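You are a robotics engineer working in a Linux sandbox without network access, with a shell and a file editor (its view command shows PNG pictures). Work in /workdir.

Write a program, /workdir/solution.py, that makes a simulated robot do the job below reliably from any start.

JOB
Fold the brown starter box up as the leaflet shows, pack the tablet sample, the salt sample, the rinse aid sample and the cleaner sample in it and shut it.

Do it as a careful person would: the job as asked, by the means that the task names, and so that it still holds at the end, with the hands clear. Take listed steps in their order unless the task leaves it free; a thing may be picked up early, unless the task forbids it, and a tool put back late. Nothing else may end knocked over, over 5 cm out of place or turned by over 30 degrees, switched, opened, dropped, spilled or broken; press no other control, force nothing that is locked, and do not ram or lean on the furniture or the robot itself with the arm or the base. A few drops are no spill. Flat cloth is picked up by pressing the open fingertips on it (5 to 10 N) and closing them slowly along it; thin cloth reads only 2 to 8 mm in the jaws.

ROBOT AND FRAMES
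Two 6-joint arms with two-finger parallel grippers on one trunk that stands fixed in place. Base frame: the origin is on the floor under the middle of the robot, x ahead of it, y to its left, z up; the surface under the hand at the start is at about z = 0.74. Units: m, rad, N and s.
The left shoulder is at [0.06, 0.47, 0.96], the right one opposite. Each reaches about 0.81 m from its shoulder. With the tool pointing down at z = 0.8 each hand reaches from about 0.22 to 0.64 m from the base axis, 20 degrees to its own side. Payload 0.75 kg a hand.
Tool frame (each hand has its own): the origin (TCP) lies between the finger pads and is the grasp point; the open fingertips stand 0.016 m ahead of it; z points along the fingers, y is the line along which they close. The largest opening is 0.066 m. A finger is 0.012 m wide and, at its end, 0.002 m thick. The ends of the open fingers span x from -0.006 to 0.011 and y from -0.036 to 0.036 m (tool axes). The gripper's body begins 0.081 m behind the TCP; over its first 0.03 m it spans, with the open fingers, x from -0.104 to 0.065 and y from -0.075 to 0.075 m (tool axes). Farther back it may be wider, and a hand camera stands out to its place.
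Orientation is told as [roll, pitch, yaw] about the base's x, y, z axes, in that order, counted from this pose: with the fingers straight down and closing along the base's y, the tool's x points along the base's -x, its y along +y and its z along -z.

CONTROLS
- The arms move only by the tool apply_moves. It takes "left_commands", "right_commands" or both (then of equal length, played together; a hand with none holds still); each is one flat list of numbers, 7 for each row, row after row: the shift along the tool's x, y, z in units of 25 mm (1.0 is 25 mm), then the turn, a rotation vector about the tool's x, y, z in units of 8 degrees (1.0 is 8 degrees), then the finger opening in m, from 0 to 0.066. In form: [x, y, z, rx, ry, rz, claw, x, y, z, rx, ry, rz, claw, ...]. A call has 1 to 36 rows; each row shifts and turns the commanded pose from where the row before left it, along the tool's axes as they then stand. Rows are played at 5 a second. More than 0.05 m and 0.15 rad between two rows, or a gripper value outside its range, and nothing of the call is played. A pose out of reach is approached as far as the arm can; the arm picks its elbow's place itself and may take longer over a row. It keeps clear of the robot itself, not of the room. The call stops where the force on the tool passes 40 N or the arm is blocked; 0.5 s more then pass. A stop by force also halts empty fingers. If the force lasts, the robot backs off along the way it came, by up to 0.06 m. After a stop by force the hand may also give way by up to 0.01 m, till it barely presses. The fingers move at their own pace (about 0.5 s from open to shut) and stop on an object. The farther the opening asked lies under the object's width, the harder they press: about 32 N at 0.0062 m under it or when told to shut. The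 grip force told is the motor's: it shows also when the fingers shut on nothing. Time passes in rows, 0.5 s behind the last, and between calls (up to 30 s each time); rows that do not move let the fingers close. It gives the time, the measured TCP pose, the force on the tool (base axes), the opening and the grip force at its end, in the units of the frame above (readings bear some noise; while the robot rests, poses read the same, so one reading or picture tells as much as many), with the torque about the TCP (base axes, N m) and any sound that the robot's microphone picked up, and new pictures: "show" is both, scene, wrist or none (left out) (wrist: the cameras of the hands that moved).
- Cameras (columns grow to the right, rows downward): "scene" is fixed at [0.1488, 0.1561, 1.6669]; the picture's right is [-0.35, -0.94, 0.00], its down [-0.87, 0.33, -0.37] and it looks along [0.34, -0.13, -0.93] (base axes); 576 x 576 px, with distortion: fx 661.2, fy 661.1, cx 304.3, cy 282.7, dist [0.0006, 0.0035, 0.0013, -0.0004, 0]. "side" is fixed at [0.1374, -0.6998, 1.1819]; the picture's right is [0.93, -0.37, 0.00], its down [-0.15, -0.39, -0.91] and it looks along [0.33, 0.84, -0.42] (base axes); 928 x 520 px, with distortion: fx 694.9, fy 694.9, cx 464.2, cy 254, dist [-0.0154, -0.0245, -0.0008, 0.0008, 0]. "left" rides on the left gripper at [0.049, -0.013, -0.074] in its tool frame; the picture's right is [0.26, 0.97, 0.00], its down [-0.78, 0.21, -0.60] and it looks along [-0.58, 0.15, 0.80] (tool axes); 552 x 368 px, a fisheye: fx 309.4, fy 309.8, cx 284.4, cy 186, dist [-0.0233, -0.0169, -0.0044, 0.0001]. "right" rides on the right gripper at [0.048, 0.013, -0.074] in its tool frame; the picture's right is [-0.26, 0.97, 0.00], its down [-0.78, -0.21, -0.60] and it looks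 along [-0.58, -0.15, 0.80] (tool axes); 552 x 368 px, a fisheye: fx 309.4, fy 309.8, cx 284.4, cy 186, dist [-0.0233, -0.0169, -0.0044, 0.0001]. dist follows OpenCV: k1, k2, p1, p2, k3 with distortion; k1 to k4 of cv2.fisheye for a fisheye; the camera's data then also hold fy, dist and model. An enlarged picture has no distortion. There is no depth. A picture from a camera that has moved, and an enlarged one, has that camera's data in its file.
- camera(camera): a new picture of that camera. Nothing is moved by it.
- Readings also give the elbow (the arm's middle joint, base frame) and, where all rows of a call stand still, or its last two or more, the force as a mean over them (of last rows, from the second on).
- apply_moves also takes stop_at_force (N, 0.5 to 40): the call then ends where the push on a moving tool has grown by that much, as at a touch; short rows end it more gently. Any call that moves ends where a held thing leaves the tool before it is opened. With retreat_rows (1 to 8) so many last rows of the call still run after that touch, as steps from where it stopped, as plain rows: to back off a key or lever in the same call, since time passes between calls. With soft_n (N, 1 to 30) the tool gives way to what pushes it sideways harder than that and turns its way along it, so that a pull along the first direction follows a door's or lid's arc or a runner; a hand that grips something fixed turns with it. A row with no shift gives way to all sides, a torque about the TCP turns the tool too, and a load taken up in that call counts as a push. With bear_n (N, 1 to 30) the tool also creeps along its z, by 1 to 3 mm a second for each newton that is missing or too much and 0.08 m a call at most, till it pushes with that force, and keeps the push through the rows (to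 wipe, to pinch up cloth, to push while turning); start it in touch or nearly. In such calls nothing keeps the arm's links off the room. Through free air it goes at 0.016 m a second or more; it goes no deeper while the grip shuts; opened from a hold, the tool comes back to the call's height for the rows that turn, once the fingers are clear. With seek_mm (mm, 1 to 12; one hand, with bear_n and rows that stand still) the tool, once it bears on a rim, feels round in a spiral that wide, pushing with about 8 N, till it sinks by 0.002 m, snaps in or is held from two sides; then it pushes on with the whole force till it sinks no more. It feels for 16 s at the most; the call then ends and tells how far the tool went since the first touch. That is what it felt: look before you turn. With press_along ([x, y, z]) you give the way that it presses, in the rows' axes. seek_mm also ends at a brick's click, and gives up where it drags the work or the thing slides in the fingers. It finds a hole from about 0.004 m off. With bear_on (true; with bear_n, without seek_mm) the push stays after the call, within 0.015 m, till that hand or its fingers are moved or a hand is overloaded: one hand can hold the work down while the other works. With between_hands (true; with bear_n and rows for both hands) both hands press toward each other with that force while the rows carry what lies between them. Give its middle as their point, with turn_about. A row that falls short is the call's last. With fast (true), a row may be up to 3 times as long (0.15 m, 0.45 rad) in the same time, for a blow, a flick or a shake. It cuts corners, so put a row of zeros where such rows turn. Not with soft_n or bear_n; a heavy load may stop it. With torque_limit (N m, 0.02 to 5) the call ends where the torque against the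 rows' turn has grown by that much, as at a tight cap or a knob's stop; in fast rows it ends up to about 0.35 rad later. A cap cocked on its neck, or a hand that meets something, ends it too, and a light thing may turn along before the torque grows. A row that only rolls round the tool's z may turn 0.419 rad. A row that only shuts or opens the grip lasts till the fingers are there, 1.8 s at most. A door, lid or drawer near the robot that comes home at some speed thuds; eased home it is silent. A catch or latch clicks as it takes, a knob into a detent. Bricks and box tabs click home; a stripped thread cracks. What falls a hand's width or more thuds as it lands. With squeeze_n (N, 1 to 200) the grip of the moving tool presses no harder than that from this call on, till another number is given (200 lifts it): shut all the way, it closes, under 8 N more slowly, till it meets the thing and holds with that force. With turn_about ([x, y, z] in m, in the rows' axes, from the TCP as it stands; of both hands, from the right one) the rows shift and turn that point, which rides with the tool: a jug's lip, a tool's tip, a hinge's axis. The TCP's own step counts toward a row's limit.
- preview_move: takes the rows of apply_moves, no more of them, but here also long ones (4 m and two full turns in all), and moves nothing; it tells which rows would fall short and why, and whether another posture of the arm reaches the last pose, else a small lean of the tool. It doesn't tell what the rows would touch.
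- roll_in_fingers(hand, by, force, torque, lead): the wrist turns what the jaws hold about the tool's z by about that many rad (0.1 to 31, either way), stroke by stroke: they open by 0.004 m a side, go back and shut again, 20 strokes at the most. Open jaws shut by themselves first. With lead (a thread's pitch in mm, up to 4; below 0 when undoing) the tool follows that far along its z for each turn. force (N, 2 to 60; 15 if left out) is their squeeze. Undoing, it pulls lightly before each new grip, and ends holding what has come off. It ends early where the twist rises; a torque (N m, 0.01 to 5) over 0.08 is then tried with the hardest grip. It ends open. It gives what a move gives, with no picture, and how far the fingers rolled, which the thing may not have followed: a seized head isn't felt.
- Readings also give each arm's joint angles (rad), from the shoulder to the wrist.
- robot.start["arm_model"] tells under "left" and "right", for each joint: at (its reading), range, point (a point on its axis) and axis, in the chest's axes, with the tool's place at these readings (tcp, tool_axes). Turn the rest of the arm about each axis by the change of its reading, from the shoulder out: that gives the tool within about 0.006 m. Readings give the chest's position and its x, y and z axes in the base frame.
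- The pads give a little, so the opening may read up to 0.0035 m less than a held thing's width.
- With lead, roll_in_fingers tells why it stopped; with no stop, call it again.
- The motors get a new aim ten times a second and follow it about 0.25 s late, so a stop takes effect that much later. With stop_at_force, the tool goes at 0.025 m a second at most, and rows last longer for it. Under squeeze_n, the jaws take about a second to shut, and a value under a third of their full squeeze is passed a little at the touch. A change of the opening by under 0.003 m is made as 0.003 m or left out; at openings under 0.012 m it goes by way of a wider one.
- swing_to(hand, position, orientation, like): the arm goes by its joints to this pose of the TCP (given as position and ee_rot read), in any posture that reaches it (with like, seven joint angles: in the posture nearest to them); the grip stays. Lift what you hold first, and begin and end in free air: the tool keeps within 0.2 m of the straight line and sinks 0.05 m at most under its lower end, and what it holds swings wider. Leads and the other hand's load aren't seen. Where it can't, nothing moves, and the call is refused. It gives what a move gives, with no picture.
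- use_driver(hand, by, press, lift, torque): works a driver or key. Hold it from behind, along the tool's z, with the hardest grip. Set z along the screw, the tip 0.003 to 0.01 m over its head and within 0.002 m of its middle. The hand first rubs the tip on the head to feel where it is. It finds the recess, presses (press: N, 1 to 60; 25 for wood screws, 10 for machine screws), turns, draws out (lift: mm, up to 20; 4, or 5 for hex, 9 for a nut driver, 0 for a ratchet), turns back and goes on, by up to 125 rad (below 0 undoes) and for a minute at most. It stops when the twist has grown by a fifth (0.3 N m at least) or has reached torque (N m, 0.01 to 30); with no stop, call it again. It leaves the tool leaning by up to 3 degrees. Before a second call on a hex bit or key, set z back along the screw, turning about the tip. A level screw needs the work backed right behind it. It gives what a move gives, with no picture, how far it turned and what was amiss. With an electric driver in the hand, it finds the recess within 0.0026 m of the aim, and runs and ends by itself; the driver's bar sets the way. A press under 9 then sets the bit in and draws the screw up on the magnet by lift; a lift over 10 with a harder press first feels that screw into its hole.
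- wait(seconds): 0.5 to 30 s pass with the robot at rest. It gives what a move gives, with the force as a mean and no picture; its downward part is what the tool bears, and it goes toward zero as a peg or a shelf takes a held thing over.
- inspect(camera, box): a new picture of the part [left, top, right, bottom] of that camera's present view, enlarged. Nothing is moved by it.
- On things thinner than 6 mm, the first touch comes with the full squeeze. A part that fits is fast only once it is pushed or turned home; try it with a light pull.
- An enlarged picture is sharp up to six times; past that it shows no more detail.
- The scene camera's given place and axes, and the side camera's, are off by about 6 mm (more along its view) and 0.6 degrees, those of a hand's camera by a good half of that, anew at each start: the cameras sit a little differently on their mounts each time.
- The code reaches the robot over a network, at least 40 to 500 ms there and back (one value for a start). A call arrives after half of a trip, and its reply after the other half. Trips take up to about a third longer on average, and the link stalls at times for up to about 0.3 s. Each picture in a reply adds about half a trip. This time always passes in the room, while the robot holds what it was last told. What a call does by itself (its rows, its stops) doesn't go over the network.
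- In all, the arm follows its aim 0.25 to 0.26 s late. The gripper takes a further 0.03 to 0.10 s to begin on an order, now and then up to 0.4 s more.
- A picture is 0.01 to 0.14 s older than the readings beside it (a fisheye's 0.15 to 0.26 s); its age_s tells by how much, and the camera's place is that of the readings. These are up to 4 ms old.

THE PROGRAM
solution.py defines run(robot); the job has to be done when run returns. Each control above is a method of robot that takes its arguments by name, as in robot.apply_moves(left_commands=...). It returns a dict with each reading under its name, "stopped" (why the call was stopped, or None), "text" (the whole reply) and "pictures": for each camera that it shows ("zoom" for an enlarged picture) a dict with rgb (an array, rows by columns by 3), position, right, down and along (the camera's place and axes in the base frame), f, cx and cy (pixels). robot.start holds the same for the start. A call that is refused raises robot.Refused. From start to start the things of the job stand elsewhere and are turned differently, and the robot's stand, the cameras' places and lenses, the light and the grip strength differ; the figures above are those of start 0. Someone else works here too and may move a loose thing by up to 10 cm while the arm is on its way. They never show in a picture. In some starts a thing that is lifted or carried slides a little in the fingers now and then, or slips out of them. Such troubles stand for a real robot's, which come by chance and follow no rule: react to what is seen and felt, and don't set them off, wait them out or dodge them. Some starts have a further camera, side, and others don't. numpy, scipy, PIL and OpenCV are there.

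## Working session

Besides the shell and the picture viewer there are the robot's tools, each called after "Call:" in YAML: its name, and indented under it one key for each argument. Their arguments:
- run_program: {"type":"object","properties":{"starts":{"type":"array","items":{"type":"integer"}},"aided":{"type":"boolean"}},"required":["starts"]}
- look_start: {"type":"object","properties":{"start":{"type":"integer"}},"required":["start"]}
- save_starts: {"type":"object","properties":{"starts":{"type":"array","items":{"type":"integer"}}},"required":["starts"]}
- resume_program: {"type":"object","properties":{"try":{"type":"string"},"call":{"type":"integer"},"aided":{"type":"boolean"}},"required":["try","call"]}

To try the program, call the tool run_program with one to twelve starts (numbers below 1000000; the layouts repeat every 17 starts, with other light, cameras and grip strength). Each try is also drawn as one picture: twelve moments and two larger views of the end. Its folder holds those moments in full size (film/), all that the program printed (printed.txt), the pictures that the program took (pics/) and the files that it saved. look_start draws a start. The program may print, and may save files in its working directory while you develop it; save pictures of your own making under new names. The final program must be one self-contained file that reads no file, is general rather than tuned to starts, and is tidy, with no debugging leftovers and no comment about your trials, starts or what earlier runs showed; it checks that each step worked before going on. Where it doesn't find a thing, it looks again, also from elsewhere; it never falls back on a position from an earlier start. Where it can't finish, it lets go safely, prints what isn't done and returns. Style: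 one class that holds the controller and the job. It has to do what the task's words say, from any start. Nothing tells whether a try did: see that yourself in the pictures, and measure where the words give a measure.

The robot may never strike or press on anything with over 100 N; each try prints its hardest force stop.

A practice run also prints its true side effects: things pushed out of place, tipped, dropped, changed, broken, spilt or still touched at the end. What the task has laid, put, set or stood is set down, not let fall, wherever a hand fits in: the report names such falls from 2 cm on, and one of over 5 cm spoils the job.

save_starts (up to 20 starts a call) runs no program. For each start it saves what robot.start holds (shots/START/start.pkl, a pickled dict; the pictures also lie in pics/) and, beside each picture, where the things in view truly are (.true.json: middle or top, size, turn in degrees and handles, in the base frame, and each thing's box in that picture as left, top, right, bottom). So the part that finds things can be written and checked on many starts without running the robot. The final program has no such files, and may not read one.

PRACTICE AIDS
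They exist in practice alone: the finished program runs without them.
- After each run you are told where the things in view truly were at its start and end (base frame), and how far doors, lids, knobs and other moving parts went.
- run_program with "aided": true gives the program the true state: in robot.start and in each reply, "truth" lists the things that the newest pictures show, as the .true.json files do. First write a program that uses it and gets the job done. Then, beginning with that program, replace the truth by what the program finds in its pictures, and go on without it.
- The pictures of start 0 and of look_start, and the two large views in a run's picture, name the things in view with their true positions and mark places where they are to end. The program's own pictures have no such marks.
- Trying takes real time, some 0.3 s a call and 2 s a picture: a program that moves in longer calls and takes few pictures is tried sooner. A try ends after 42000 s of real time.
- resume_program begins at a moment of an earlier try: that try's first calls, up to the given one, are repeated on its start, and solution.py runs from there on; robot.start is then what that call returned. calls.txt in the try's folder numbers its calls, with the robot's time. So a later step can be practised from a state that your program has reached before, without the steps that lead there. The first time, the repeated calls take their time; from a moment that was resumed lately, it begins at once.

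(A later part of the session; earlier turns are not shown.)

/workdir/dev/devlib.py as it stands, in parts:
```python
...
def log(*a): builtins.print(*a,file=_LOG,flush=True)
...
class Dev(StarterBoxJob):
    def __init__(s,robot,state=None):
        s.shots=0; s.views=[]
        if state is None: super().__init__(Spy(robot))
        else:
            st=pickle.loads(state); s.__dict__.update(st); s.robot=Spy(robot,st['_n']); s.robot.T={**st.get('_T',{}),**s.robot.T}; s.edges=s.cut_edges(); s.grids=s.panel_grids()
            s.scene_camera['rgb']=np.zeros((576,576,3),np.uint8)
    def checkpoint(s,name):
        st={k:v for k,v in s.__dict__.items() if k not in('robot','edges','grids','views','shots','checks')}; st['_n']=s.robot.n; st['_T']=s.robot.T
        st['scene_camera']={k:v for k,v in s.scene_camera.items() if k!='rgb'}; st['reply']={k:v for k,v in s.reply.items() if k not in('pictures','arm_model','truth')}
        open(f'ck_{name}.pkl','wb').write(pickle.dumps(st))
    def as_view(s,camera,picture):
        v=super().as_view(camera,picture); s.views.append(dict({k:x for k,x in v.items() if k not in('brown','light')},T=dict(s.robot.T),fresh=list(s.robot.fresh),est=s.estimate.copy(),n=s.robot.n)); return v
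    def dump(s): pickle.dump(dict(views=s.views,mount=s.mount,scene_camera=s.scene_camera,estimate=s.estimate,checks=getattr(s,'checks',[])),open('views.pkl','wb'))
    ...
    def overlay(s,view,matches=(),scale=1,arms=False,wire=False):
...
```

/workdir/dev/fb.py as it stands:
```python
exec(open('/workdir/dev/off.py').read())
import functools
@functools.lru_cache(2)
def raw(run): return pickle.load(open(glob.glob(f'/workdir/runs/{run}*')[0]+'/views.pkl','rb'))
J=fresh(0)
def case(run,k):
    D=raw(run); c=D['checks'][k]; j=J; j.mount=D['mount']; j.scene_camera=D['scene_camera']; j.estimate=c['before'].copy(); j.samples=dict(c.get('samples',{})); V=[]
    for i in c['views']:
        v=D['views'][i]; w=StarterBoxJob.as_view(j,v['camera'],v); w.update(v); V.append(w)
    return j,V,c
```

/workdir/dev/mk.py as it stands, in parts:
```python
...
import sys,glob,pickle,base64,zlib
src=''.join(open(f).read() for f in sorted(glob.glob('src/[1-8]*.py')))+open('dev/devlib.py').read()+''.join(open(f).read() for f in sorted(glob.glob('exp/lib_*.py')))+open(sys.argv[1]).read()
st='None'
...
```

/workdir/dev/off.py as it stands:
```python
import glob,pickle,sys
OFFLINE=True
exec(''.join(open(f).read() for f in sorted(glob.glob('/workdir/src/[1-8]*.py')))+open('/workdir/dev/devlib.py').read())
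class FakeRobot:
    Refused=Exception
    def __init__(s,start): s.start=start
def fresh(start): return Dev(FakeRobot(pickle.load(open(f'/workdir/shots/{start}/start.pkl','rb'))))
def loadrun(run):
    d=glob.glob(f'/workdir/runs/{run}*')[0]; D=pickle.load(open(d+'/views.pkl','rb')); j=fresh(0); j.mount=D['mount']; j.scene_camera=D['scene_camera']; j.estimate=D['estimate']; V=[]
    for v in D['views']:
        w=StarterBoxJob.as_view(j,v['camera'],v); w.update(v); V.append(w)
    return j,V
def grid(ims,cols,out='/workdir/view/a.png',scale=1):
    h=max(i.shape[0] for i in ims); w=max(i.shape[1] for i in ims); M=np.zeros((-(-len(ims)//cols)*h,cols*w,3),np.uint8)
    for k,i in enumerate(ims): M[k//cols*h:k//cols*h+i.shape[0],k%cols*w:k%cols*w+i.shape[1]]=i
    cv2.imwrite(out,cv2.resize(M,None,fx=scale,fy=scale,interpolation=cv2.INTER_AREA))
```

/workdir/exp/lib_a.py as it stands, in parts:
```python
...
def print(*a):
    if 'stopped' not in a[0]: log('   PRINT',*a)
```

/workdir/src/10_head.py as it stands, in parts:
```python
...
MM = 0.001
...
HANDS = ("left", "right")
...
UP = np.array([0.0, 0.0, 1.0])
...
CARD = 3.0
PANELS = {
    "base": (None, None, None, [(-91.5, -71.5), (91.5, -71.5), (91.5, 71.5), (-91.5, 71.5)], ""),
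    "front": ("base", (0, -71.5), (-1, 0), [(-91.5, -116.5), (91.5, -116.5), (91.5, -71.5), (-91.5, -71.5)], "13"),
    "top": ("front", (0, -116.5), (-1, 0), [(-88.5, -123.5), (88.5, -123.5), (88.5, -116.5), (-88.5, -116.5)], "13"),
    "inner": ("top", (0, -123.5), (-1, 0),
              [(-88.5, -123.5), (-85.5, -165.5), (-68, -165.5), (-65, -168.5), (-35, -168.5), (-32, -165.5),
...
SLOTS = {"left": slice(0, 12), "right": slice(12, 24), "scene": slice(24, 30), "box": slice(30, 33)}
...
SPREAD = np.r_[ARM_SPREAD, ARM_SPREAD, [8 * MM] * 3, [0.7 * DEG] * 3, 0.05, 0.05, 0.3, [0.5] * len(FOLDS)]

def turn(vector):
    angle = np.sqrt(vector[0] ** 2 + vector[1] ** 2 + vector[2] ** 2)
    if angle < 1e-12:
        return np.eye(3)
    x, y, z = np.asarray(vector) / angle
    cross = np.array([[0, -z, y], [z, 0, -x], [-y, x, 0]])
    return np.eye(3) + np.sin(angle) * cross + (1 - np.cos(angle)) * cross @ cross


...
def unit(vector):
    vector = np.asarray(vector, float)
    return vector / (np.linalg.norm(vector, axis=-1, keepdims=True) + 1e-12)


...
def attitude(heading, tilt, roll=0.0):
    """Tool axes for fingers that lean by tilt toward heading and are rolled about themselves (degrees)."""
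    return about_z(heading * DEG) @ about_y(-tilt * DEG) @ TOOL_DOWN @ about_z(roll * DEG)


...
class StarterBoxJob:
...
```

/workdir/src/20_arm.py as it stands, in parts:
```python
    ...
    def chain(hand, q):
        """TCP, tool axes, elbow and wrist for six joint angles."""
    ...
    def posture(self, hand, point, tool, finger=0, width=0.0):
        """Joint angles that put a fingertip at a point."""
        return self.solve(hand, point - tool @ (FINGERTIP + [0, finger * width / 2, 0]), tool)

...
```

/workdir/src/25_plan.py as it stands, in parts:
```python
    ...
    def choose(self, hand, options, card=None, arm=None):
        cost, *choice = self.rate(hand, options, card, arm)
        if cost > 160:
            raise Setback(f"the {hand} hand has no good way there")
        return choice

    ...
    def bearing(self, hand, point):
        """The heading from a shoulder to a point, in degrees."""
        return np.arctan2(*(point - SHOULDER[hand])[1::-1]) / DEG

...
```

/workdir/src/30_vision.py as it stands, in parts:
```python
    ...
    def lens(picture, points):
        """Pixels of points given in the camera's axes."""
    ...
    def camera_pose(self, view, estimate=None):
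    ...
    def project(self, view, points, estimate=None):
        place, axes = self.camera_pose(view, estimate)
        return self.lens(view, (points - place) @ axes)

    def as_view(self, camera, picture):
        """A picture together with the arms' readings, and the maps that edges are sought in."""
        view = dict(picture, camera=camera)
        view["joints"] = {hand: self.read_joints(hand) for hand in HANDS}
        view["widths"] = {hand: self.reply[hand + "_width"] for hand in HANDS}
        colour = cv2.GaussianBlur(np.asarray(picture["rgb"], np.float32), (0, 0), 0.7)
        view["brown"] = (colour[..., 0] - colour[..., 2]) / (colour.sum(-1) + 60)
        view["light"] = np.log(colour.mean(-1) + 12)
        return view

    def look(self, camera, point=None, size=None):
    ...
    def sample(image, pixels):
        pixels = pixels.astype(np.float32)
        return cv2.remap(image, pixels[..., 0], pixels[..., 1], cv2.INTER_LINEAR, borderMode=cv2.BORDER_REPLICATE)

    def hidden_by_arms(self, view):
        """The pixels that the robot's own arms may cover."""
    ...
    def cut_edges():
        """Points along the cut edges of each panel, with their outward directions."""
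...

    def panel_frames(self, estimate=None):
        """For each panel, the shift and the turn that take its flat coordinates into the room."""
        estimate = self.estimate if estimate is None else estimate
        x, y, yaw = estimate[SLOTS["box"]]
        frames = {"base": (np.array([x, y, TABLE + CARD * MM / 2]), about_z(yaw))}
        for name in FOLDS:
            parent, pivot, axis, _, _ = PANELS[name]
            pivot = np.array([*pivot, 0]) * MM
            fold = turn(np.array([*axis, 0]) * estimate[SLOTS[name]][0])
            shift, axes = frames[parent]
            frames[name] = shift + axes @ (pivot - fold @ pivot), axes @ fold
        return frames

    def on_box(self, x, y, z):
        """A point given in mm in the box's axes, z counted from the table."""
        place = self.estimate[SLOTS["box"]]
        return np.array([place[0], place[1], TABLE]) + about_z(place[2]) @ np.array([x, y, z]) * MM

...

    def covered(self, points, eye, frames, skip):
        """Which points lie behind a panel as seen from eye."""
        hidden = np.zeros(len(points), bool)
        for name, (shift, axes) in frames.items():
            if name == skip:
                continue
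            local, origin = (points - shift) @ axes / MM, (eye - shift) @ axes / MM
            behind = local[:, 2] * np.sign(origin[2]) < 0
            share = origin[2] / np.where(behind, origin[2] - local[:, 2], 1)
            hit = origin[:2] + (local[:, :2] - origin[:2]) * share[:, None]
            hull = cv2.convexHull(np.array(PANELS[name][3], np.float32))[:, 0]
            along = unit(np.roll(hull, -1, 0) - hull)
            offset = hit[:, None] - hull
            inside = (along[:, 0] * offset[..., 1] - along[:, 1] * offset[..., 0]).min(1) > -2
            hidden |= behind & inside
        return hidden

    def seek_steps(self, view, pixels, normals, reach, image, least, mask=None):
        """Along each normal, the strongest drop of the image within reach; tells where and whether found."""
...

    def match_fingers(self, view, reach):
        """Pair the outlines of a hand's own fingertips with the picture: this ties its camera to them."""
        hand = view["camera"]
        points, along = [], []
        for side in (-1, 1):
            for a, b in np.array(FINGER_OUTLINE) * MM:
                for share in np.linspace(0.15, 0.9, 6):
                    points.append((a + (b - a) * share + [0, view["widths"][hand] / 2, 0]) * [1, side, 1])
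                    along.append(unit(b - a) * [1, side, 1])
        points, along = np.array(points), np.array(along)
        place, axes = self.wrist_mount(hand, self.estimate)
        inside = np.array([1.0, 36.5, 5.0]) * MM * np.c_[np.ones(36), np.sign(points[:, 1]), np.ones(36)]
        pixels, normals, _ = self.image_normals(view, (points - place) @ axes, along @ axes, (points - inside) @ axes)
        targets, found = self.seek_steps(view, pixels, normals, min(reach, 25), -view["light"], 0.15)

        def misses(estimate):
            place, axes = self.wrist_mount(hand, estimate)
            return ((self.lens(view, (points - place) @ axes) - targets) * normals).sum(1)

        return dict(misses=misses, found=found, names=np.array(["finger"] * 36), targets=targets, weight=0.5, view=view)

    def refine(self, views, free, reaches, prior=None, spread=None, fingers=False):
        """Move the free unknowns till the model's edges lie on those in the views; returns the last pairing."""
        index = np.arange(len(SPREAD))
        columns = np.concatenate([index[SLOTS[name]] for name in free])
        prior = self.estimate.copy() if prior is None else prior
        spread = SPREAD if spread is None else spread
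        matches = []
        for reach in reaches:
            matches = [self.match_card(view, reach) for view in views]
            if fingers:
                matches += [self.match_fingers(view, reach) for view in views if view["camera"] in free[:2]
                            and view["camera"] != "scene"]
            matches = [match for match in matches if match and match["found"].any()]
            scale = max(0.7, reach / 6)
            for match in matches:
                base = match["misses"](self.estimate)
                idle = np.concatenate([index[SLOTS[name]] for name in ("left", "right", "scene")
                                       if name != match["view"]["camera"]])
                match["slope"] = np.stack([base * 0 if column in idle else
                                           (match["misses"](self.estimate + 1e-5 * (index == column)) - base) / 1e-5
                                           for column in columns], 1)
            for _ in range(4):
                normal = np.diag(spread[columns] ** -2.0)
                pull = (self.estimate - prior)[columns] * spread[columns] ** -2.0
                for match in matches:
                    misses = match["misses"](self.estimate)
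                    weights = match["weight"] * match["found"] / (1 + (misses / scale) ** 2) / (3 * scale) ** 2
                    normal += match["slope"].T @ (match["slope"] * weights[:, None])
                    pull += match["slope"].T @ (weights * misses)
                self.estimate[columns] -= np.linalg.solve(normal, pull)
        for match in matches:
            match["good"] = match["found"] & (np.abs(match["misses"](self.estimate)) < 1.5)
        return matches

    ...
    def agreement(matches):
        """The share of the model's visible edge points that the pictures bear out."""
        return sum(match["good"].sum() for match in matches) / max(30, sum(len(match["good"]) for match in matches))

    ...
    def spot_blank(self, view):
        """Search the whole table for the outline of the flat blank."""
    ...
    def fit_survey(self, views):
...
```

View /workdir/view/a.png

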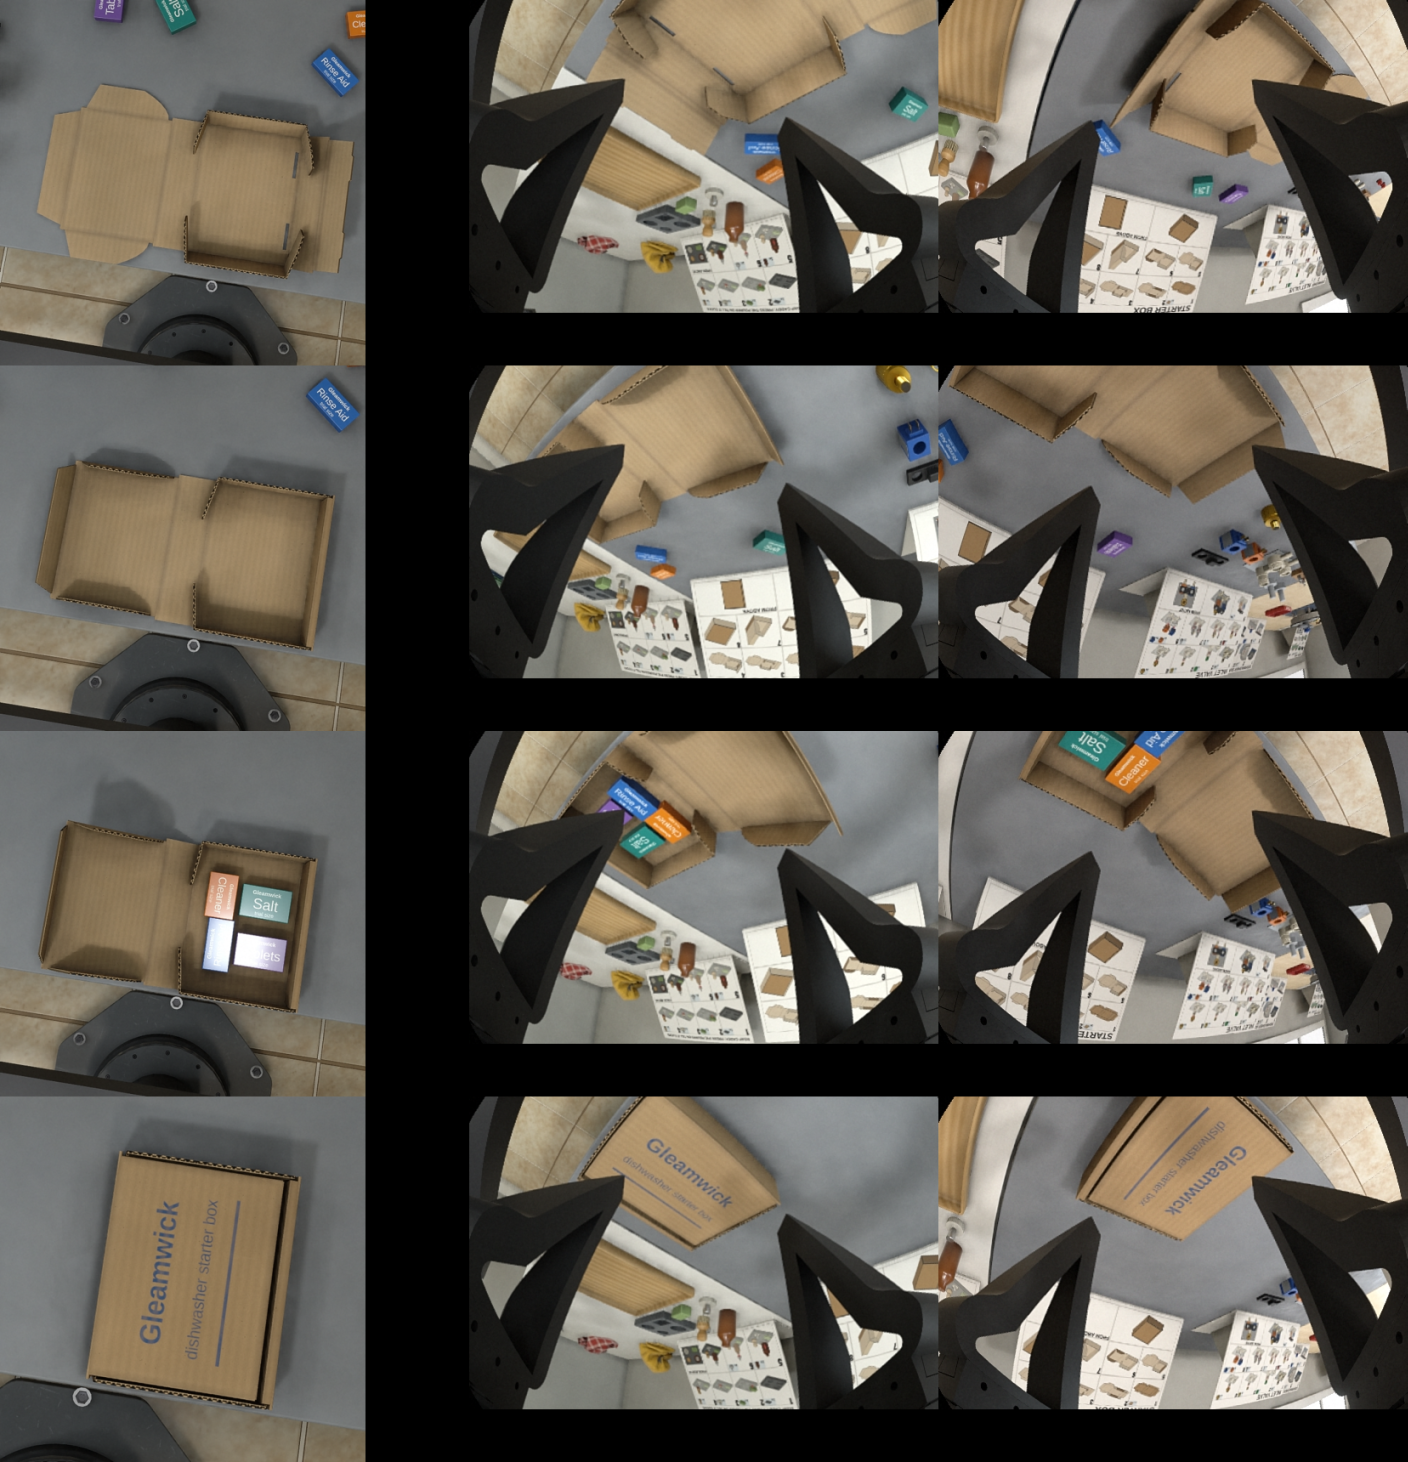

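```bash
cd /workdir; cp -r src exp/old/src_before_fit; grep -n "edges\|covered\|match_card\|seek_steps\|spot_blank\|panel_grids\|def card_points" src/*.py | grep -v "^src/30"; sed -n '/def panel_grids/,/def crowding/p' src/25_plan.py; cat > /tmp/a.py <<'E'
exec(open('/workdir/dev/fb.py').read())
ims=[]
for r,k in (('104_start9',18),('094_start0',26),('094_start14',17),('104_start12',28),('094_start7',15),('094_start16',12)):
    j,V,c=case(r,k); j.estimate=c['truth']
    for v in (V[0],V[-1]):
        u,w=j.project(v,j.on_box(-60,-40,30)).astype(int); u=np.clip(u,100,v['light'].shape[1]-100); w=np.clip(w,70,290 if v is not V[0] else 500)
        L=v['light']; bh=cv2.morphologyEx(L,cv2.MORPH_BLACKHAT,np.ones((7,7),np.uint8)); bh=cv2.GaussianBlur(bh,(0,0),1.2)
        cut=lambda a:a[w-70:w+70,u-100:u+100]
        g=lambda a:np.repeat(np.clip(a*255,0,255).astype(np.uint8)[...,None],3,2)
        ims+=[cut(j.overlay(v)),cut(g(bh*2.5)),cut(g(v['brown']*4+.3))]
grid(ims,6,scale=1.3)
E
python3 /tmp/a.py
```

```text
src/10_head.py:173:        self.edges = self.cut_edges()
src/10_head.py:174:        self.grids = self.panel_grids()
src/25_plan.py:49:    def panel_grids():
src/25_plan.py:59:    def card_points(self, skip=()):
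    def panel_grids():
        """Points all over each panel."""
        grids = {}
        for name, (_, _, _, corners, _) in PANELS.items():
            corners = np.array(corners, np.float32)
            spans = [np.linspace(low, high, 2 + int((high - low) / 8)) for low, high in zip(corners.min(0), corners.max(0))]
            grids[name] = np.array([(x, y, 0) for x in spans[0] for y in spans[1]
                                    if cv2.pointPolygonTest(corners, (float(x), float(y)), True) > -0.5]) * MM
        return grids

    def card_points(self, skip=()):
        """Points on those panels that stand up from the table."""
        points = np.vstack([shift + self.grids[name] @ axes.T
                            for name, (shift, axes) in self.panel_frames().items() if name not in skip])
        return points[points[:, 2] > TABLE + 0.007]

    def arm_points(self, hand, poses):
        """Points all over an arm in some poses of (joints, opening)."""
        shares = np.array([0.0, 0.25, 0.5])[:, None, None, None]
        points = np.vstack([(part[:, None] * shares + part * (1 - shares)).reshape(-1, 3)
                            for q, width in poses for part in self.arm_parts(hand, q, width)[:-1]])
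        return np.unique(np.round(points / 0.008), axis=0) * 0.008

    def gap(self, hand, q, width, points):
        """About how far a hand is from the nearest of some points."""
        tcp, tool, _, _ = self.chain(hand, q)
        local = (points - tcp) @ tool
        local = local[np.linalg.norm(local + [0, 0, 0.1], axis=1) < 0.16]
        if not len(local):
            return 0.04
        local[:, 1] = np.abs(local[:, 1])
        fingers = ((local - [0, width / 2, 0]) @ FINGER_FACES[:, :3].T + FINGER_FACES[:, 3]).max(1).min()
        blocks = np.maximum(HAND_BLOCKS[:, 0] - local[:, None], local[:, None] - HAND_BLOCKS[:, 1]).max(2).min()
        return min(fingers, blocks)

    def crowding(self, hand, q, width, card, arm):
```

View /workdir/view/a.png

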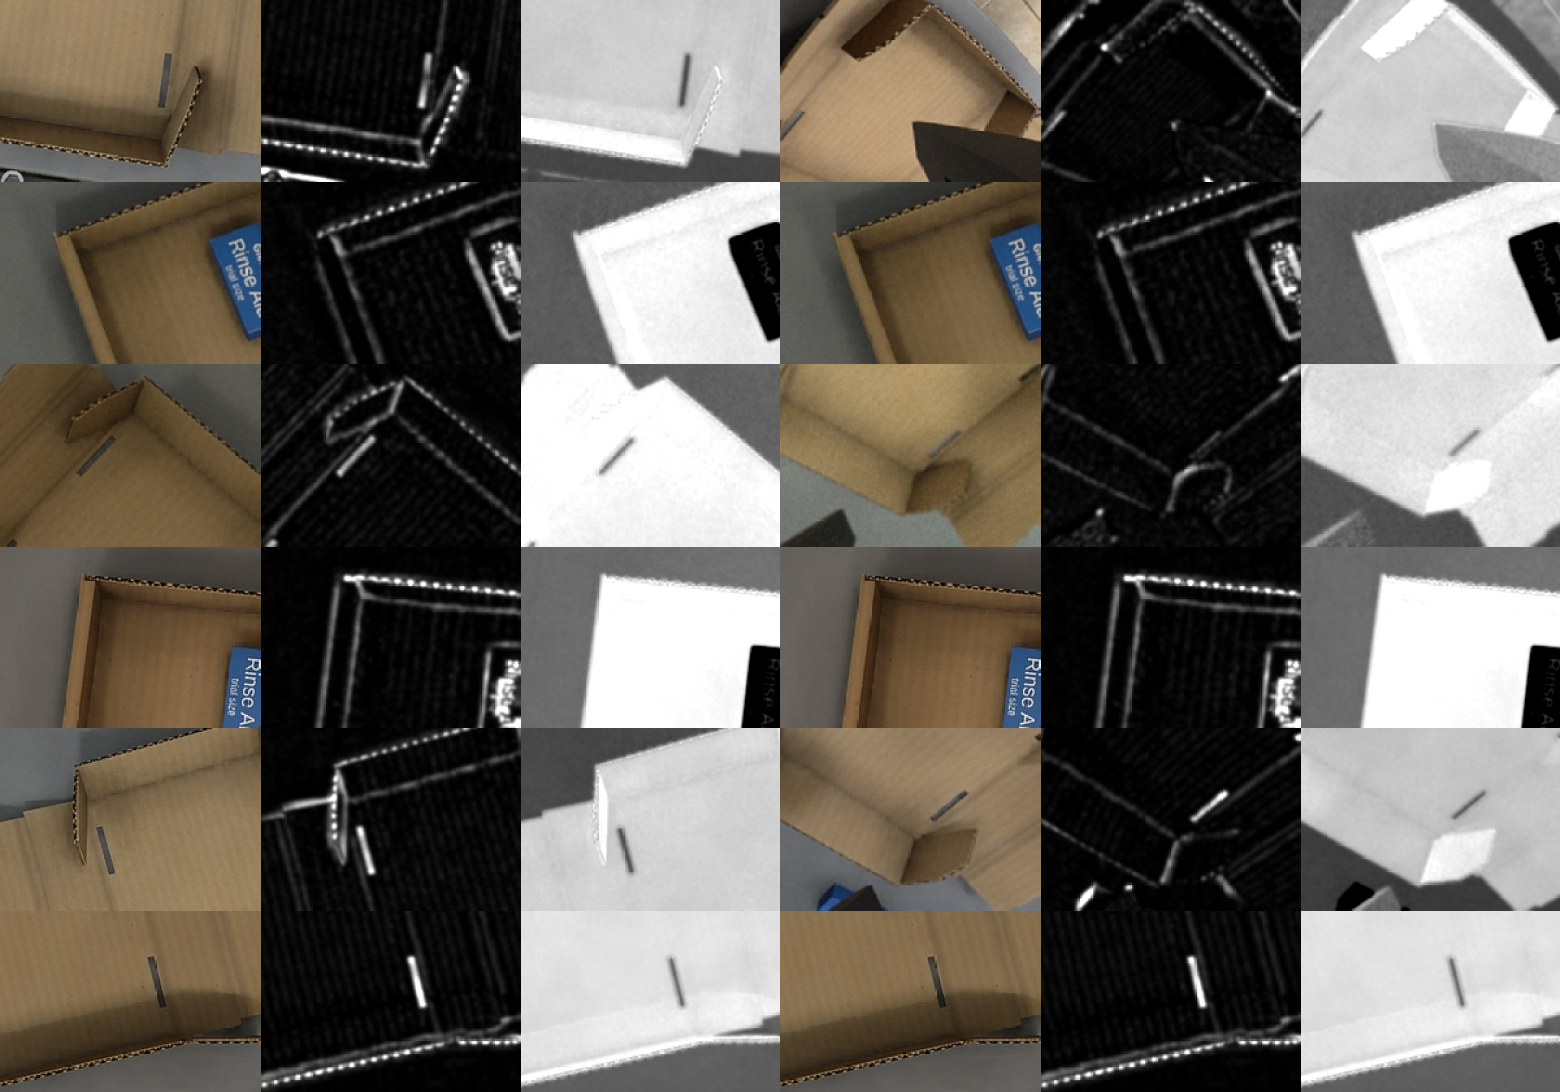

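```bash
cd /workdir; cat > dev/new_fit.py <<'E'
NAMES=list(PANELS)
class F(Dev):
    @staticmethod
    def card_rims():
        """Points round each panel: its number, the point, the outward direction, and whether the edge is a cut."""
        rows = []
        for owner, (_, _, _, corners, cuts) in enumerate(PANELS.values()):
            corners = np.c_[corners, np.zeros(len(corners))] * MM
            for number, (a, b) in enumerate(zip(corners, np.roll(corners, -1, 0))):
                outward = unit(np.cross(b - a, UP))
                outward *= np.sign(outward @ ((a + b) / 2 - corners.mean(0)))
                count = max(1, int(np.linalg.norm(b - a) / 0.005))
                rows += [(owner, a + (b - a) * (k + 0.5) / count, outward, f"{number:x}" in cuts) for k in range(count)]
        return [np.array(column) for column in zip(*rows)]

    @staticmethod
    def card_slabs():
        """Each panel as the planes that bound it."""
        slabs = []
        for _, _, _, corners, _ in PANELS.values():
            planes = ConvexHull(np.array(corners) * MM).equations
            planes = np.insert(planes, 2, 0, axis=1)
            slabs.append(np.vstack([planes, [(0, 0, side, -CARD * MM / 2) for side in (1, -1) * 5]])[:10])
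        return np.array(slabs)

    def cast(self, eye, rays, shifts, axes):
        """For each ray from the eye, the first panel that it meets and how far off that is."""
        normals = np.einsum("pij,pkj->kpi", axes, self.slabs[..., :3])
        heights = (np.einsum("kpi,pi->kp", normals, eye - shifts) + self.slabs[..., 3].T).astype(np.float32)
        slopes = normals.astype(np.float32) @ rays.T.astype(np.float32)
        with np.errstate(divide="ignore", invalid="ignore"):
            depths = -heights[..., None] / slopes
        entry, leave = np.where(slopes < 0, depths, 0).max(0), np.where(slopes < 0, np.inf, depths).min(0)
        entry[~(entry < leave)] = np.inf
        return entry.argmin(0), entry.min(0)

    def visible_edges(self, view, estimate=None):
        owner, flat, outward, cut = self.rims
        eye, camera = self.camera_pose(view, estimate)
        shifts, axes = (np.array(column) for column in zip(*self.panel_frames(estimate).values()))
        spots = shifts[owner] + np.einsum("nij,nj->ni", axes[owner], flat)
        out, face = np.einsum("nij,nj->ni", axes[owner], outward), axes[owner, :, 2]
        distance = np.linalg.norm(spots - eye, axis=1)
        ray, along = (spots - eye) / distance[:, None], np.cross(face, out)
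        across = unit(np.cross(ray, along))
        across *= np.where((across * out).sum(1) < 0, -1, 1)[:, None]
        lean = (across * face).sum(1)
        beyond = spots + across * (np.abs(lean) * CARD * MM / 2 + 3 * MM)[:, None]
        hit, depth = self.cast(eye, unit(np.vstack([spots, beyond]) - eye), shifts, axes)
        n = len(owner)
        seen = (depth[:n] > distance - 0.005) 
        behind = np.where(np.isinf(depth[n:]), -1, hit[n:])
        local = (spots - eye) @ camera
        pixels = self.lens(view, local)
        tangent = (self.lens(view, local + along @ camera * 1e-4) - pixels) / 0.1
        normals = unit(tangent)[:, ::-1] * [1, -1]
        scale = ((self.lens(view, local + across @ camera * 1e-4) - pixels) * normals).sum(1) / 0.1
        normals *= np.sign(scale)[:, None]
        seen &= (local[:, 2] > 0.02) & (self.sample(view["hidden"], pixels[None])[0] == 0)
        facing = -(out * ray).sum(1)
        mine = face * -np.sign((face * ray).sum(1))[:, None]
        theirs = axes[behind, :, 2] * -np.sign((axes[behind, :, 2] * ray).sum(1))[:, None]
        return dict(seen=seen, owner=owner, cut=cut, behind=behind, gap=depth[n:] - distance, pixels=pixels, normals=normals, scale=np.abs(scale),
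                    length=np.linalg.norm(tangent, axis=1) * 5, lean=lean, facing=facing, bend=np.degrees(np.arccos(np.clip((mine * theirs).sum(1), -1, 1))),
                    fluted=np.abs(outward[:, 0]) > 0.4, concave=(theirs * out).sum(1) < 0)
J.__class__=F; J.rims=F.card_rims(); J.slabs=F.card_slabs()
def prep(j,V):
    for v in V:
        v['hidden']=j.hidden_by_arms(v)
        v['dark']=cv2.GaussianBlur(cv2.morphologyEx(v['light'],cv2.MORPH_BLACKHAT,np.ones((7,7),np.uint8)),(0,0),1.0)
E
cat > /tmp/a.py <<'E'
exec(open('/workdir/dev/fb.py').read()); exec(open('/workdir/dev/new_fit.py').read())
import time,collections
S=collections.defaultdict(list); steps=np.arange(-7,7.1,1.)
for r in ('104_start9','094_start0','094_start14','104_start12','094_start7','094_start16'):
  for k,c in enumerate(raw(r)['checks']):
    if len(c['views'])<3 or k%2: continue
    j,V,c=case(r,k); j.estimate=c['truth'].copy(); prep(j,V)
    j.refine(V[:1],['box'],(4,3))
    sp=SPREAD.copy(); sp[:24]=np.r_[[1e-6]*6,[.003]*3,[.01]*3].tolist()*2
    j.refine(V[1:],['left','right'],(8,5,3),spread=sp)
    for v in V:
        t=time.time(); e=j.visible_edges(v); t=time.time()-t
        cam='s' if v['camera']=='scene' else 'w'; s=e['seen']&(e['gap']>-.006); bg=e['behind']<0; band=e['facing']*3*e['scale']
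        sil=e['pixels']+e['normals']*(np.abs(e['lean'])*1.5*e['scale'])[:,None]
        for name,m,px in (('out cut hid',bg&e['cut']&(e['facing']<-.3),sil),('out cut fac',bg&e['cut']&(e['facing']>.4),sil),('out hinge',bg&~e['cut'],sil),
            ('flute card',~bg&e['cut']&e['fluted']&(band>1.5),e['pixels']),('flute bg',bg&e['cut']&e['fluted']&(band>1.5),e['pixels']),
            ('plain card',~bg&e['cut']&~e['fluted']&(band>1.5)&(e['gap']>.008),e['pixels']),('step',~bg&e['cut']&(band<.7)&(e['bend']>30),sil),
            ('valley',~bg&~e['cut']&(e['bend']>40)&e['concave']&(np.abs(e['gap'])<.008),e['pixels']),('ridge',~bg&~e['cut']&(e['bend']>40)&~e['concave']&(np.abs(e['gap'])<.008),e['pixels']),('hinge over',~bg&~e['cut']&(e['gap']>.01),sil)):
            m=m&s
            if m.any():
                line=px[m][:,None]+e['normals'][m][:,None]*steps[:,None]; d=e['normals'][m][:,None]*1.5
                S[name,cam].append(np.stack([j.sample(v['brown'],line-d)-j.sample(v['brown'],line+d),j.sample(v['dark'],line),np.abs(j.sample(v['light'],line-d)-j.sample(v['light'],line+d))],1))
print(t,len(j.rims[0]))
for (n,cam),a in sorted(S.items()):
    a=np.concatenate(a); m=np.median(a,0)*100
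    for i in ((0,) if n[:3]=='out' else (1,) if n[:5]=='flute' else (1,2)): print('%-12s'%n,cam,'%6d'%len(a),'BDL'[i],m[i].round().astype(int))
E
python3 /tmp/a.py
```

```text
0.0024275779724121094 1049
flute bg     s   3039 D [ 2  2  2  4  6 12 18 21 16 11  7  5  3  2  1]
flute bg     w   3384 D [1 1 1 2 5 8 9 8 5 2 1 1 1 1 0]
flute card   s   2331 D [ 4  4  5  6  8 13 17 18 14 10  9  8  7  5  4]
flute card   w   2199 D [1 1 1 1 2 5 8 8 7 5 4 4 4 3 2]
hinge over   s    698 D [0 0 0 0 0 0 0 1 1 4 6 9 9 9 8]
hinge over   s    698 L [ 4  4  3  3  5  9 22 35 45 38 18 10  9 11 10]
hinge over   w    657 D [0 0 0 0 0 0 1 3 5 7 8 7 6 5 3]
hinge over   w    657 L [ 4  3  3  4  6  9 20 31 24 14  7  8  7  7  7]
out cut fac  s   3439 B [0 1 2 3 5 8 9 8 5 2 0 0 0 0 0]
out cut fac  w   4898 B [0 1 2 4 8 9 9 6 3 1 0 0 0 0 0]
out cut hid  s    951 B [0 0 0 1 3 5 8 9 7 4 2 0 0 0 0]
out cut hid  w   4920 B [0 0 0 1 3 5 8 8 7 4 2 0 0 0 0]
out hinge    s   2670 B [0 0 0 0 1 3 5 8 7 6 3 1 0 0 0]
out hinge    w   3077 B [0 0 1 2 4 7 8 7 5 3 1 0 0 0 0]
plain card   s    174 D [ 1  2  3  5  8  9 13 18 16 11  5  2  2  1  1]
plain card   s    174 L [ 6  5  6  9 10  9 17 12 18 28 17  8  5  6  5]
plain card   w    498 D [ 1  2  2  2  4  7 10 11 10  5  2  1  1  1  1]
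plain card   w    498 L [ 4  4  5  6  9 16 20 20 24 23 14  7  4  3  3]
ridge        s   1323 D [3 3 2 2 2 1 1 1 1 1 0 0 0 0 0]
ridge        s   1323 L [ 8  7  7  8 16 23 29 26 17  8  4  3  4  4  5]
ridge        w   1595 D [1 1 1 1 1 1 0 0 0 1 1 1 1 1 1]
ridge        w   1595 L [ 4  4  4  5  9 18 26 32 23 10  5  3  3  3  3]
step         s    504 D [ 3  5  7 11 16 19 18 14  8  4  3  2  1  1  1]
step         s    504 L [ 4  5  7 11 17 19 21 29 23 11  6  5  5  4  4]
step         w   2490 D [2 3 4 6 7 7 6 4 2 1 1 1 0 0 0]
step         w   2490 L [ 5  6  6  6  6 10 16 20 18 13 11  9  8  7  7]
valley       s   1289 D [ 1  1  1  1  1  2  4  6  9 10  9  7  4  2  1]
valley       s   1289 L [ 4  4  4  4  5  7  9 11 10  8  9 10 10  9  7]
valley       w   4449 D [0 1 1 1 3 4 7 8 7 6 3 2 1 1 0]
valley       w   4449 L [ 5  5  6  6  8  8  8  7  8 10 10  8  6  5  4]
```

```bash
cd /workdir; cat > /tmp/ed.py <<'E'
import re
s=open('src/30_vision.py').read()
def cut(s,a,b,new):
    i=s.index(a); k=s.index(b,i); return s[:i]+new+s[k:]
s=cut(s,'    @staticmethod\n    def cut_edges','    def panel_frames','''    @staticmethod
    def card_rims():
        """Points round each panel: its number, the point, the outward direction, and whether the edge is a cut."""
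        rows = []
        for owner, (_, _, _, corners, cuts) in enumerate(PANELS.values()):
            corners = np.c_[corners, np.zeros(len(corners))] * MM
            for number, (a, b) in enumerate(zip(corners, np.roll(corners, -1, 0))):
                outward = unit(np.cross(b - a, UP))
                outward *= np.sign(outward @ ((a + b) / 2 - corners.mean(0)))
                count = max(1, int(np.linalg.norm(b - a) / 0.005))
                rows += [(owner, a + (b - a) * (k + 0.5) / count, outward, f"{number:x}" in cuts) for k in range(count)]
        return [np.array(column) for column in zip(*rows)]

    @staticmethod
    def card_slabs():
        """Each panel as ten planes that bound it."""
        faces = [(0, 0, side, -CARD * MM / 2) for side in (1, -1) * 3]
        return np.array([np.vstack([np.insert(ConvexHull(np.array(corners) * MM).equations, 2, 0, axis=1), faces])[:10]
                         for _, _, _, corners, _ in PANELS.values()])

''')
s=cut(s,'    def covered','    def match_fingers','''    def stacked_frames(self, estimate):
        return [np.array(column) for column in zip(*self.panel_frames(estimate).values())]

    def cast(self, eye, rays, shifts, axes):
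        """For each ray from the eye, the first panel that it meets and how far off that is."""
        normals = np.einsum("pij,pkj->kpi", axes, self.slabs[..., :3])
        heights = np.einsum("kpi,pi->kp", normals, eye - shifts) + self.slabs[..., 3].T
        slopes = normals.astype(np.float32) @ rays.T.astype(np.float32)
        slopes[slopes == 0] = 1e-9
        depths = -heights.astype(np.float32)[..., None] / slopes
        entry, leave = np.where(slopes < 0, depths, 0).max(0), np.where(slopes < 0, np.inf, depths).min(0)
        entry[entry >= leave] = np.inf
        return entry.argmin(0), entry.min(0)

    def image_normals(self, view, local, along, outward):
        """Of edge points in the camera's axes: pixels, outward normals, and pixels per mm across and along the edge."""
        pixels = self.lens(view, local)
        tangent = (self.lens(view, local + along * 1e-4) - pixels) / 0.1
        normals = unit(tangent)[:, ::-1] * [1, -1]
        across = ((self.lens(view, local + outward * 1e-4) - pixels) * normals).sum(1) / 0.1
        return pixels, normals * np.sign(across)[:, None], np.abs(across), np.linalg.norm(tangent, axis=1)

    def visible_edges(self, view, estimate=None):
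        """The rim points that a view should show, each with how it should look there.

        Tells their rows, kinds and weights, their pixels and normals, and how far out along these the edge lies."""
        owner, flat, outward, cut = self.rims
        eye, camera = self.camera_pose(view, estimate)
        shifts, axes = self.stacked_frames(estimate)
        spots = shifts[owner] + np.einsum("nij,nj->ni", axes[owner], flat)
        out, face = np.einsum("nij,nj->ni", axes[owner], outward), axes[owner, :, 2]
        distance, ray, along = np.linalg.norm(spots - eye, axis=1), unit(spots - eye), np.cross(face, out)
        across = unit(np.cross(ray, along))
        across *= np.where((across * out).sum(1) < 0, -1, 1)[:, None]
        half = np.abs((across * face).sum(1)) * CARD / 2
        beyond = spots + across * (half[:, None] + 3) * MM
        hit, depth = self.cast(eye, np.vstack([ray, unit(beyond - eye)]), shifts, axes)
        own, gap = np.split(depth, 2) - distance
        local = (spots - eye) @ camera
        pixels, normals, scale, length = self.image_normals(view, local, along @ camera, across @ camera)
        seen = (np.minimum(own, gap) > -0.006) & (local[:, 2] > 0.02) & (self.sample(view["hidden"], pixels[None])[0] == 0)
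        mine, theirs = (side * -np.sign((side * ray).sum(1))[:, None] for side in (face, axes[hit[len(owner):], :, 2]))
        backed, bent = np.isfinite(gap), (mine * theirs).sum(1) < 0.82
        band = cut & (-(out * ray).sum(1) * CARD * scale > 1.2) & (backed & (gap > 0.006) | (np.abs(outward[:, 0]) > 0.4))
        valley = backed & bent & ~cut & (np.abs(gap) < 0.008) & ((theirs * out).sum(1) < 0)
        rows = [np.flatnonzero(seen & test) for test in (~backed, band | valley, backed & bent & ~band & ~valley)]
        kinds, rows = np.repeat([OUTLINE, DARK_LINE, SHADING], [len(part) for part in rows]), np.concatenate(rows)
        weights = np.minimum(1, length[rows]) * np.where(cut[rows], 1, 0.5) * TRUST[kinds] * np.where(valley[rows], 0.5, 1)
        return rows, kinds, weights, pixels[rows], normals[rows], (half * scale)[rows] * (kinds != DARK_LINE)

    def edge_strength(self, view, kinds, pixels, normals):
        """How much the picture looks like an edge of each kind at rows of pixels; about 1 for a plain one."""
        def at(image, offset):
            return self.sample(view[image], pixels + normals[:, None] * offset)

        return np.choose(kinds[:, None], [(at("brown", -1.5) - at("brown", 1.5)) / 0.06,
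                                          (at("dark", 0) - (at("dark", -3) + at("dark", 3)) / 2) / 0.06,
                                          np.abs(at("light", -1.5) - at("light", 1.5)) / 0.2])

    def seek_edges(self, view, kinds, pixels, normals, reach):
        """Along each normal, the strongest edge of its kind within reach; tells where, and whether there is one."""
        steps = np.arange(-reach - 1, reach + 1.1, 0.5)
        line = pixels[:, None] + normals[:, None] * steps[:, None]
        strength = cv2.GaussianBlur(self.edge_strength(view, kinds, line, normals), (5, 1), 1.0)
        strength[self.sample(view["hidden"], line) > 0] = 0
        peak = np.zeros(strength.shape, bool)
        peak[:, 1:-1] = (strength[:, 1:-1] >= strength[:, :-2]) & (strength[:, 1:-1] > strength[:, 2:])
        best = np.argmax(strength * peak / (1 + (steps / reach) ** 2), 1).clip(1, len(steps) - 2)
        a, b, c = (strength[np.arange(len(best)), best + k] for k in (-1, 0, 1))
        offset = steps[best] + 0.25 * np.clip((a - c) / np.minimum(a + c - 2 * b, -1e-9), -1, 1)
        return pixels + normals * offset[:, None], b > 0.35

    def match_card(self, view, reach, panels):
        """Pair the visible edges of some panels with edges in the picture; if they may be far off, the outline alone."""
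        edges = self.visible_edges(view)
        chosen = np.isin(np.array(list(PANELS))[self.rims[0][edges[0]]], panels) & ((edges[1] == OUTLINE) | (reach < 5))
        if not chosen.any():
            return None
        rows, kinds, weights, pixels, normals, offsets = (column[chosen] for column in edges)
        targets, found = self.seek_edges(view, kinds, pixels + normals * offsets[:, None], normals, reach)
        owner, flat = self.rims[0][rows], self.rims[1][rows]

        def misses(estimate):
            shifts, axes = self.stacked_frames(estimate)
            spots = shifts[owner] + np.einsum("nij,nj->ni", axes[owner], flat)
            return ((self.project(view, spots, estimate) - targets) * normals).sum(1) + offsets

        return dict(misses=misses, found=found, weights=weights, view=view, targets=targets, kinds=kinds, rows=rows)

''')
s=s.replace('''        pixels, normals, _ = self.image_normals(view, (points - place) @ axes, along @ axes, (points - inside) @ axes)
        targets, found = self.seek_steps(view, pixels, normals, min(reach, 25), -view["light"], 0.15)
''','''        pixels, normals, _, _ = self.image_normals(view, (points - place) @ axes, along @ axes, (points - inside) @ axes)
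        shadow = dict(view, brown=view["light"] * -0.17, hidden=view["hidden"] * 0)
        targets, found = self.seek_edges(shadow, np.full(36, OUTLINE), pixels, normals, min(reach, 25))
''').replace('names=np.array(["finger"] * 36), targets=targets, weight=0.5, view=view)','weights=np.full(36, 0.4), view=view, targets=targets)')
s=s.replace('spread=None, fingers=False):','spread=None, panels=tuple(PANELS), fingers=False):').replace('''            matches = [self.match_card(view, reach) for view in views]
''','''            for view in views:
                view["hidden"] = self.hidden_by_arms(view)
            matches = [self.match_card(view, reach, panels) for view in views]
''').replace('match["weight"] * match["found"]','match["weights"] * match["found"]')
s=s.replace('''        return sum(match["good"].sum() for match in matches) / max(30, sum(len(match["good"]) for match in matches))''','''        return sum(match["weights"] @ match["good"] for match in matches) / max(20, sum(match["weights"].sum() for match in matches))''')
s=s.replace('''        view["light"] = np.log(colour.mean(-1) + 12)
''','''        view["light"] = np.log(colour.mean(-1) + 12)
        view["dark"] = cv2.GaussianBlur(cv2.morphologyEx(view["light"], cv2.MORPH_BLACKHAT, np.ones((7, 7), np.uint8)), (0, 0), 1)
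''')
open('src/30_vision.py','w').write(s)
s=open('src/10_head.py').read()
s=s.replace('        self.edges = self.cut_edges()\n','        self.rims = self.card_rims()\n        self.slabs = self.card_slabs()\n')
s=s.replace('''

def turn(vector)''','''
# How an edge of the card shows in a picture, and how far each kind is trusted.
OUTLINE, DARK_LINE, SHADING = range(3)
TRUST = np.array([1.0, 0.7, 0.5])


def turn(vector)''')
open('src/10_head.py','w').write(s)
s=open('dev/devlib.py').read()
s=s.replace("s.edges=s.cut_edges();","s.rims=s.card_rims(); s.slabs=s.card_slabs();").replace("('robot','edges',","('robot','edges','rims','slabs',").replace("not in('brown','light')","not in('brown','light','dark','hidden')")
open('dev/devlib.py','w').write(s)
E
python3 /tmp/ed.py; cat > /tmp/a.py <<'E'
exec(open('/workdir/dev/fb.py').read())
import time
for r in sys.argv[1:]:
    D=raw(r); j=J; j.mount=D['mount']; j.scene_camera=D['scene_camera']; j.estimate=np.zeros(len(SPREAD)); c=D['checks'][0]; V=[]
    for v in D['views'][:c['views'][0]]:
        w=StarterBoxJob.as_view(j,v['camera'],v); w.update(v); V.append(w)
    t=time.time(); a=j.spot_blank(V[0]); M=j.fit_survey(V[1:]); d=j.estimate-c['before']; T=V[-1]['T']['box']
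    res=np.concatenate([m['misses'](j.estimate)[m['found']] for m in M if 'kinds' in m])
    j2=j.estimate.copy(); out=[]
    for h in HANDS:
        q=j.posture(h,j.on_box(0,0,10),attitude(j.bearing(h,j.on_box(0,0,0)),15))
        out.append(((j.chain(h,q+d[SLOTS[h]][:6])[0]-j.chain(h,q)[0]-np.r_[d[30:32],0])*1e3).round(1))
    print(r,'%.0fs agree %.2f %.2f mad %.2f'%(time.time()-t,a,j.agreement(M),np.median(np.abs(res))),'gauge old',((c['before'][30:32]-T['centre'][:2])*1e3).round(1),'new',((j.estimate[30:32]-T['centre'][:2])*1e3).round(1),'tip shift',*out)
E
python3 /tmp/a.py 104_start9 094_start0 094_start14 104_start12 094_start7 094_start16
```

```text
104_start9 3s agree 0.83 0.96 mad 0.31 gauge old [-1.4  3.9] new [-1.1  4.3] tip shift [-0.1 -0.1 -0. ] [-0.2 -0.3 -0. ]
094_start0 3s agree 0.87 0.94 mad 0.30 gauge old [-6.1  1.4] new [-5.5  1.4] tip shift [-0.1  0.1 -0. ] [-0.1 -0.1 -0.1]
094_start14 3s agree 0.87 0.94 mad 0.26 gauge old [-2.7 -1.2] new [-2.7 -1.4] tip shift [-0.2  0.3  0.3] [ 0.  -0.   0.4]
104_start12 3s agree 1.00 0.97 mad 0.33 gauge old [-2.6  0.1] new [-2.  -0.2] tip shift [-0.4  0.1  0.1] [-0.1  0.2  0.3]
094_start7 3s agree 0.88 0.95 mad 0.27 gauge old [-0.3  3.9] new [0.2 3.7] tip shift [-0.2  0.2 -0. ] [-0.1  0.  -0.1]
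094_start16 3s agree 0.56 0.96 mad 0.39 gauge old [-0.4  5.7] new [0.3 5.9] tip shift [-0.2 -0.   0.1] [-0.3 -0.2 -0. ]
```

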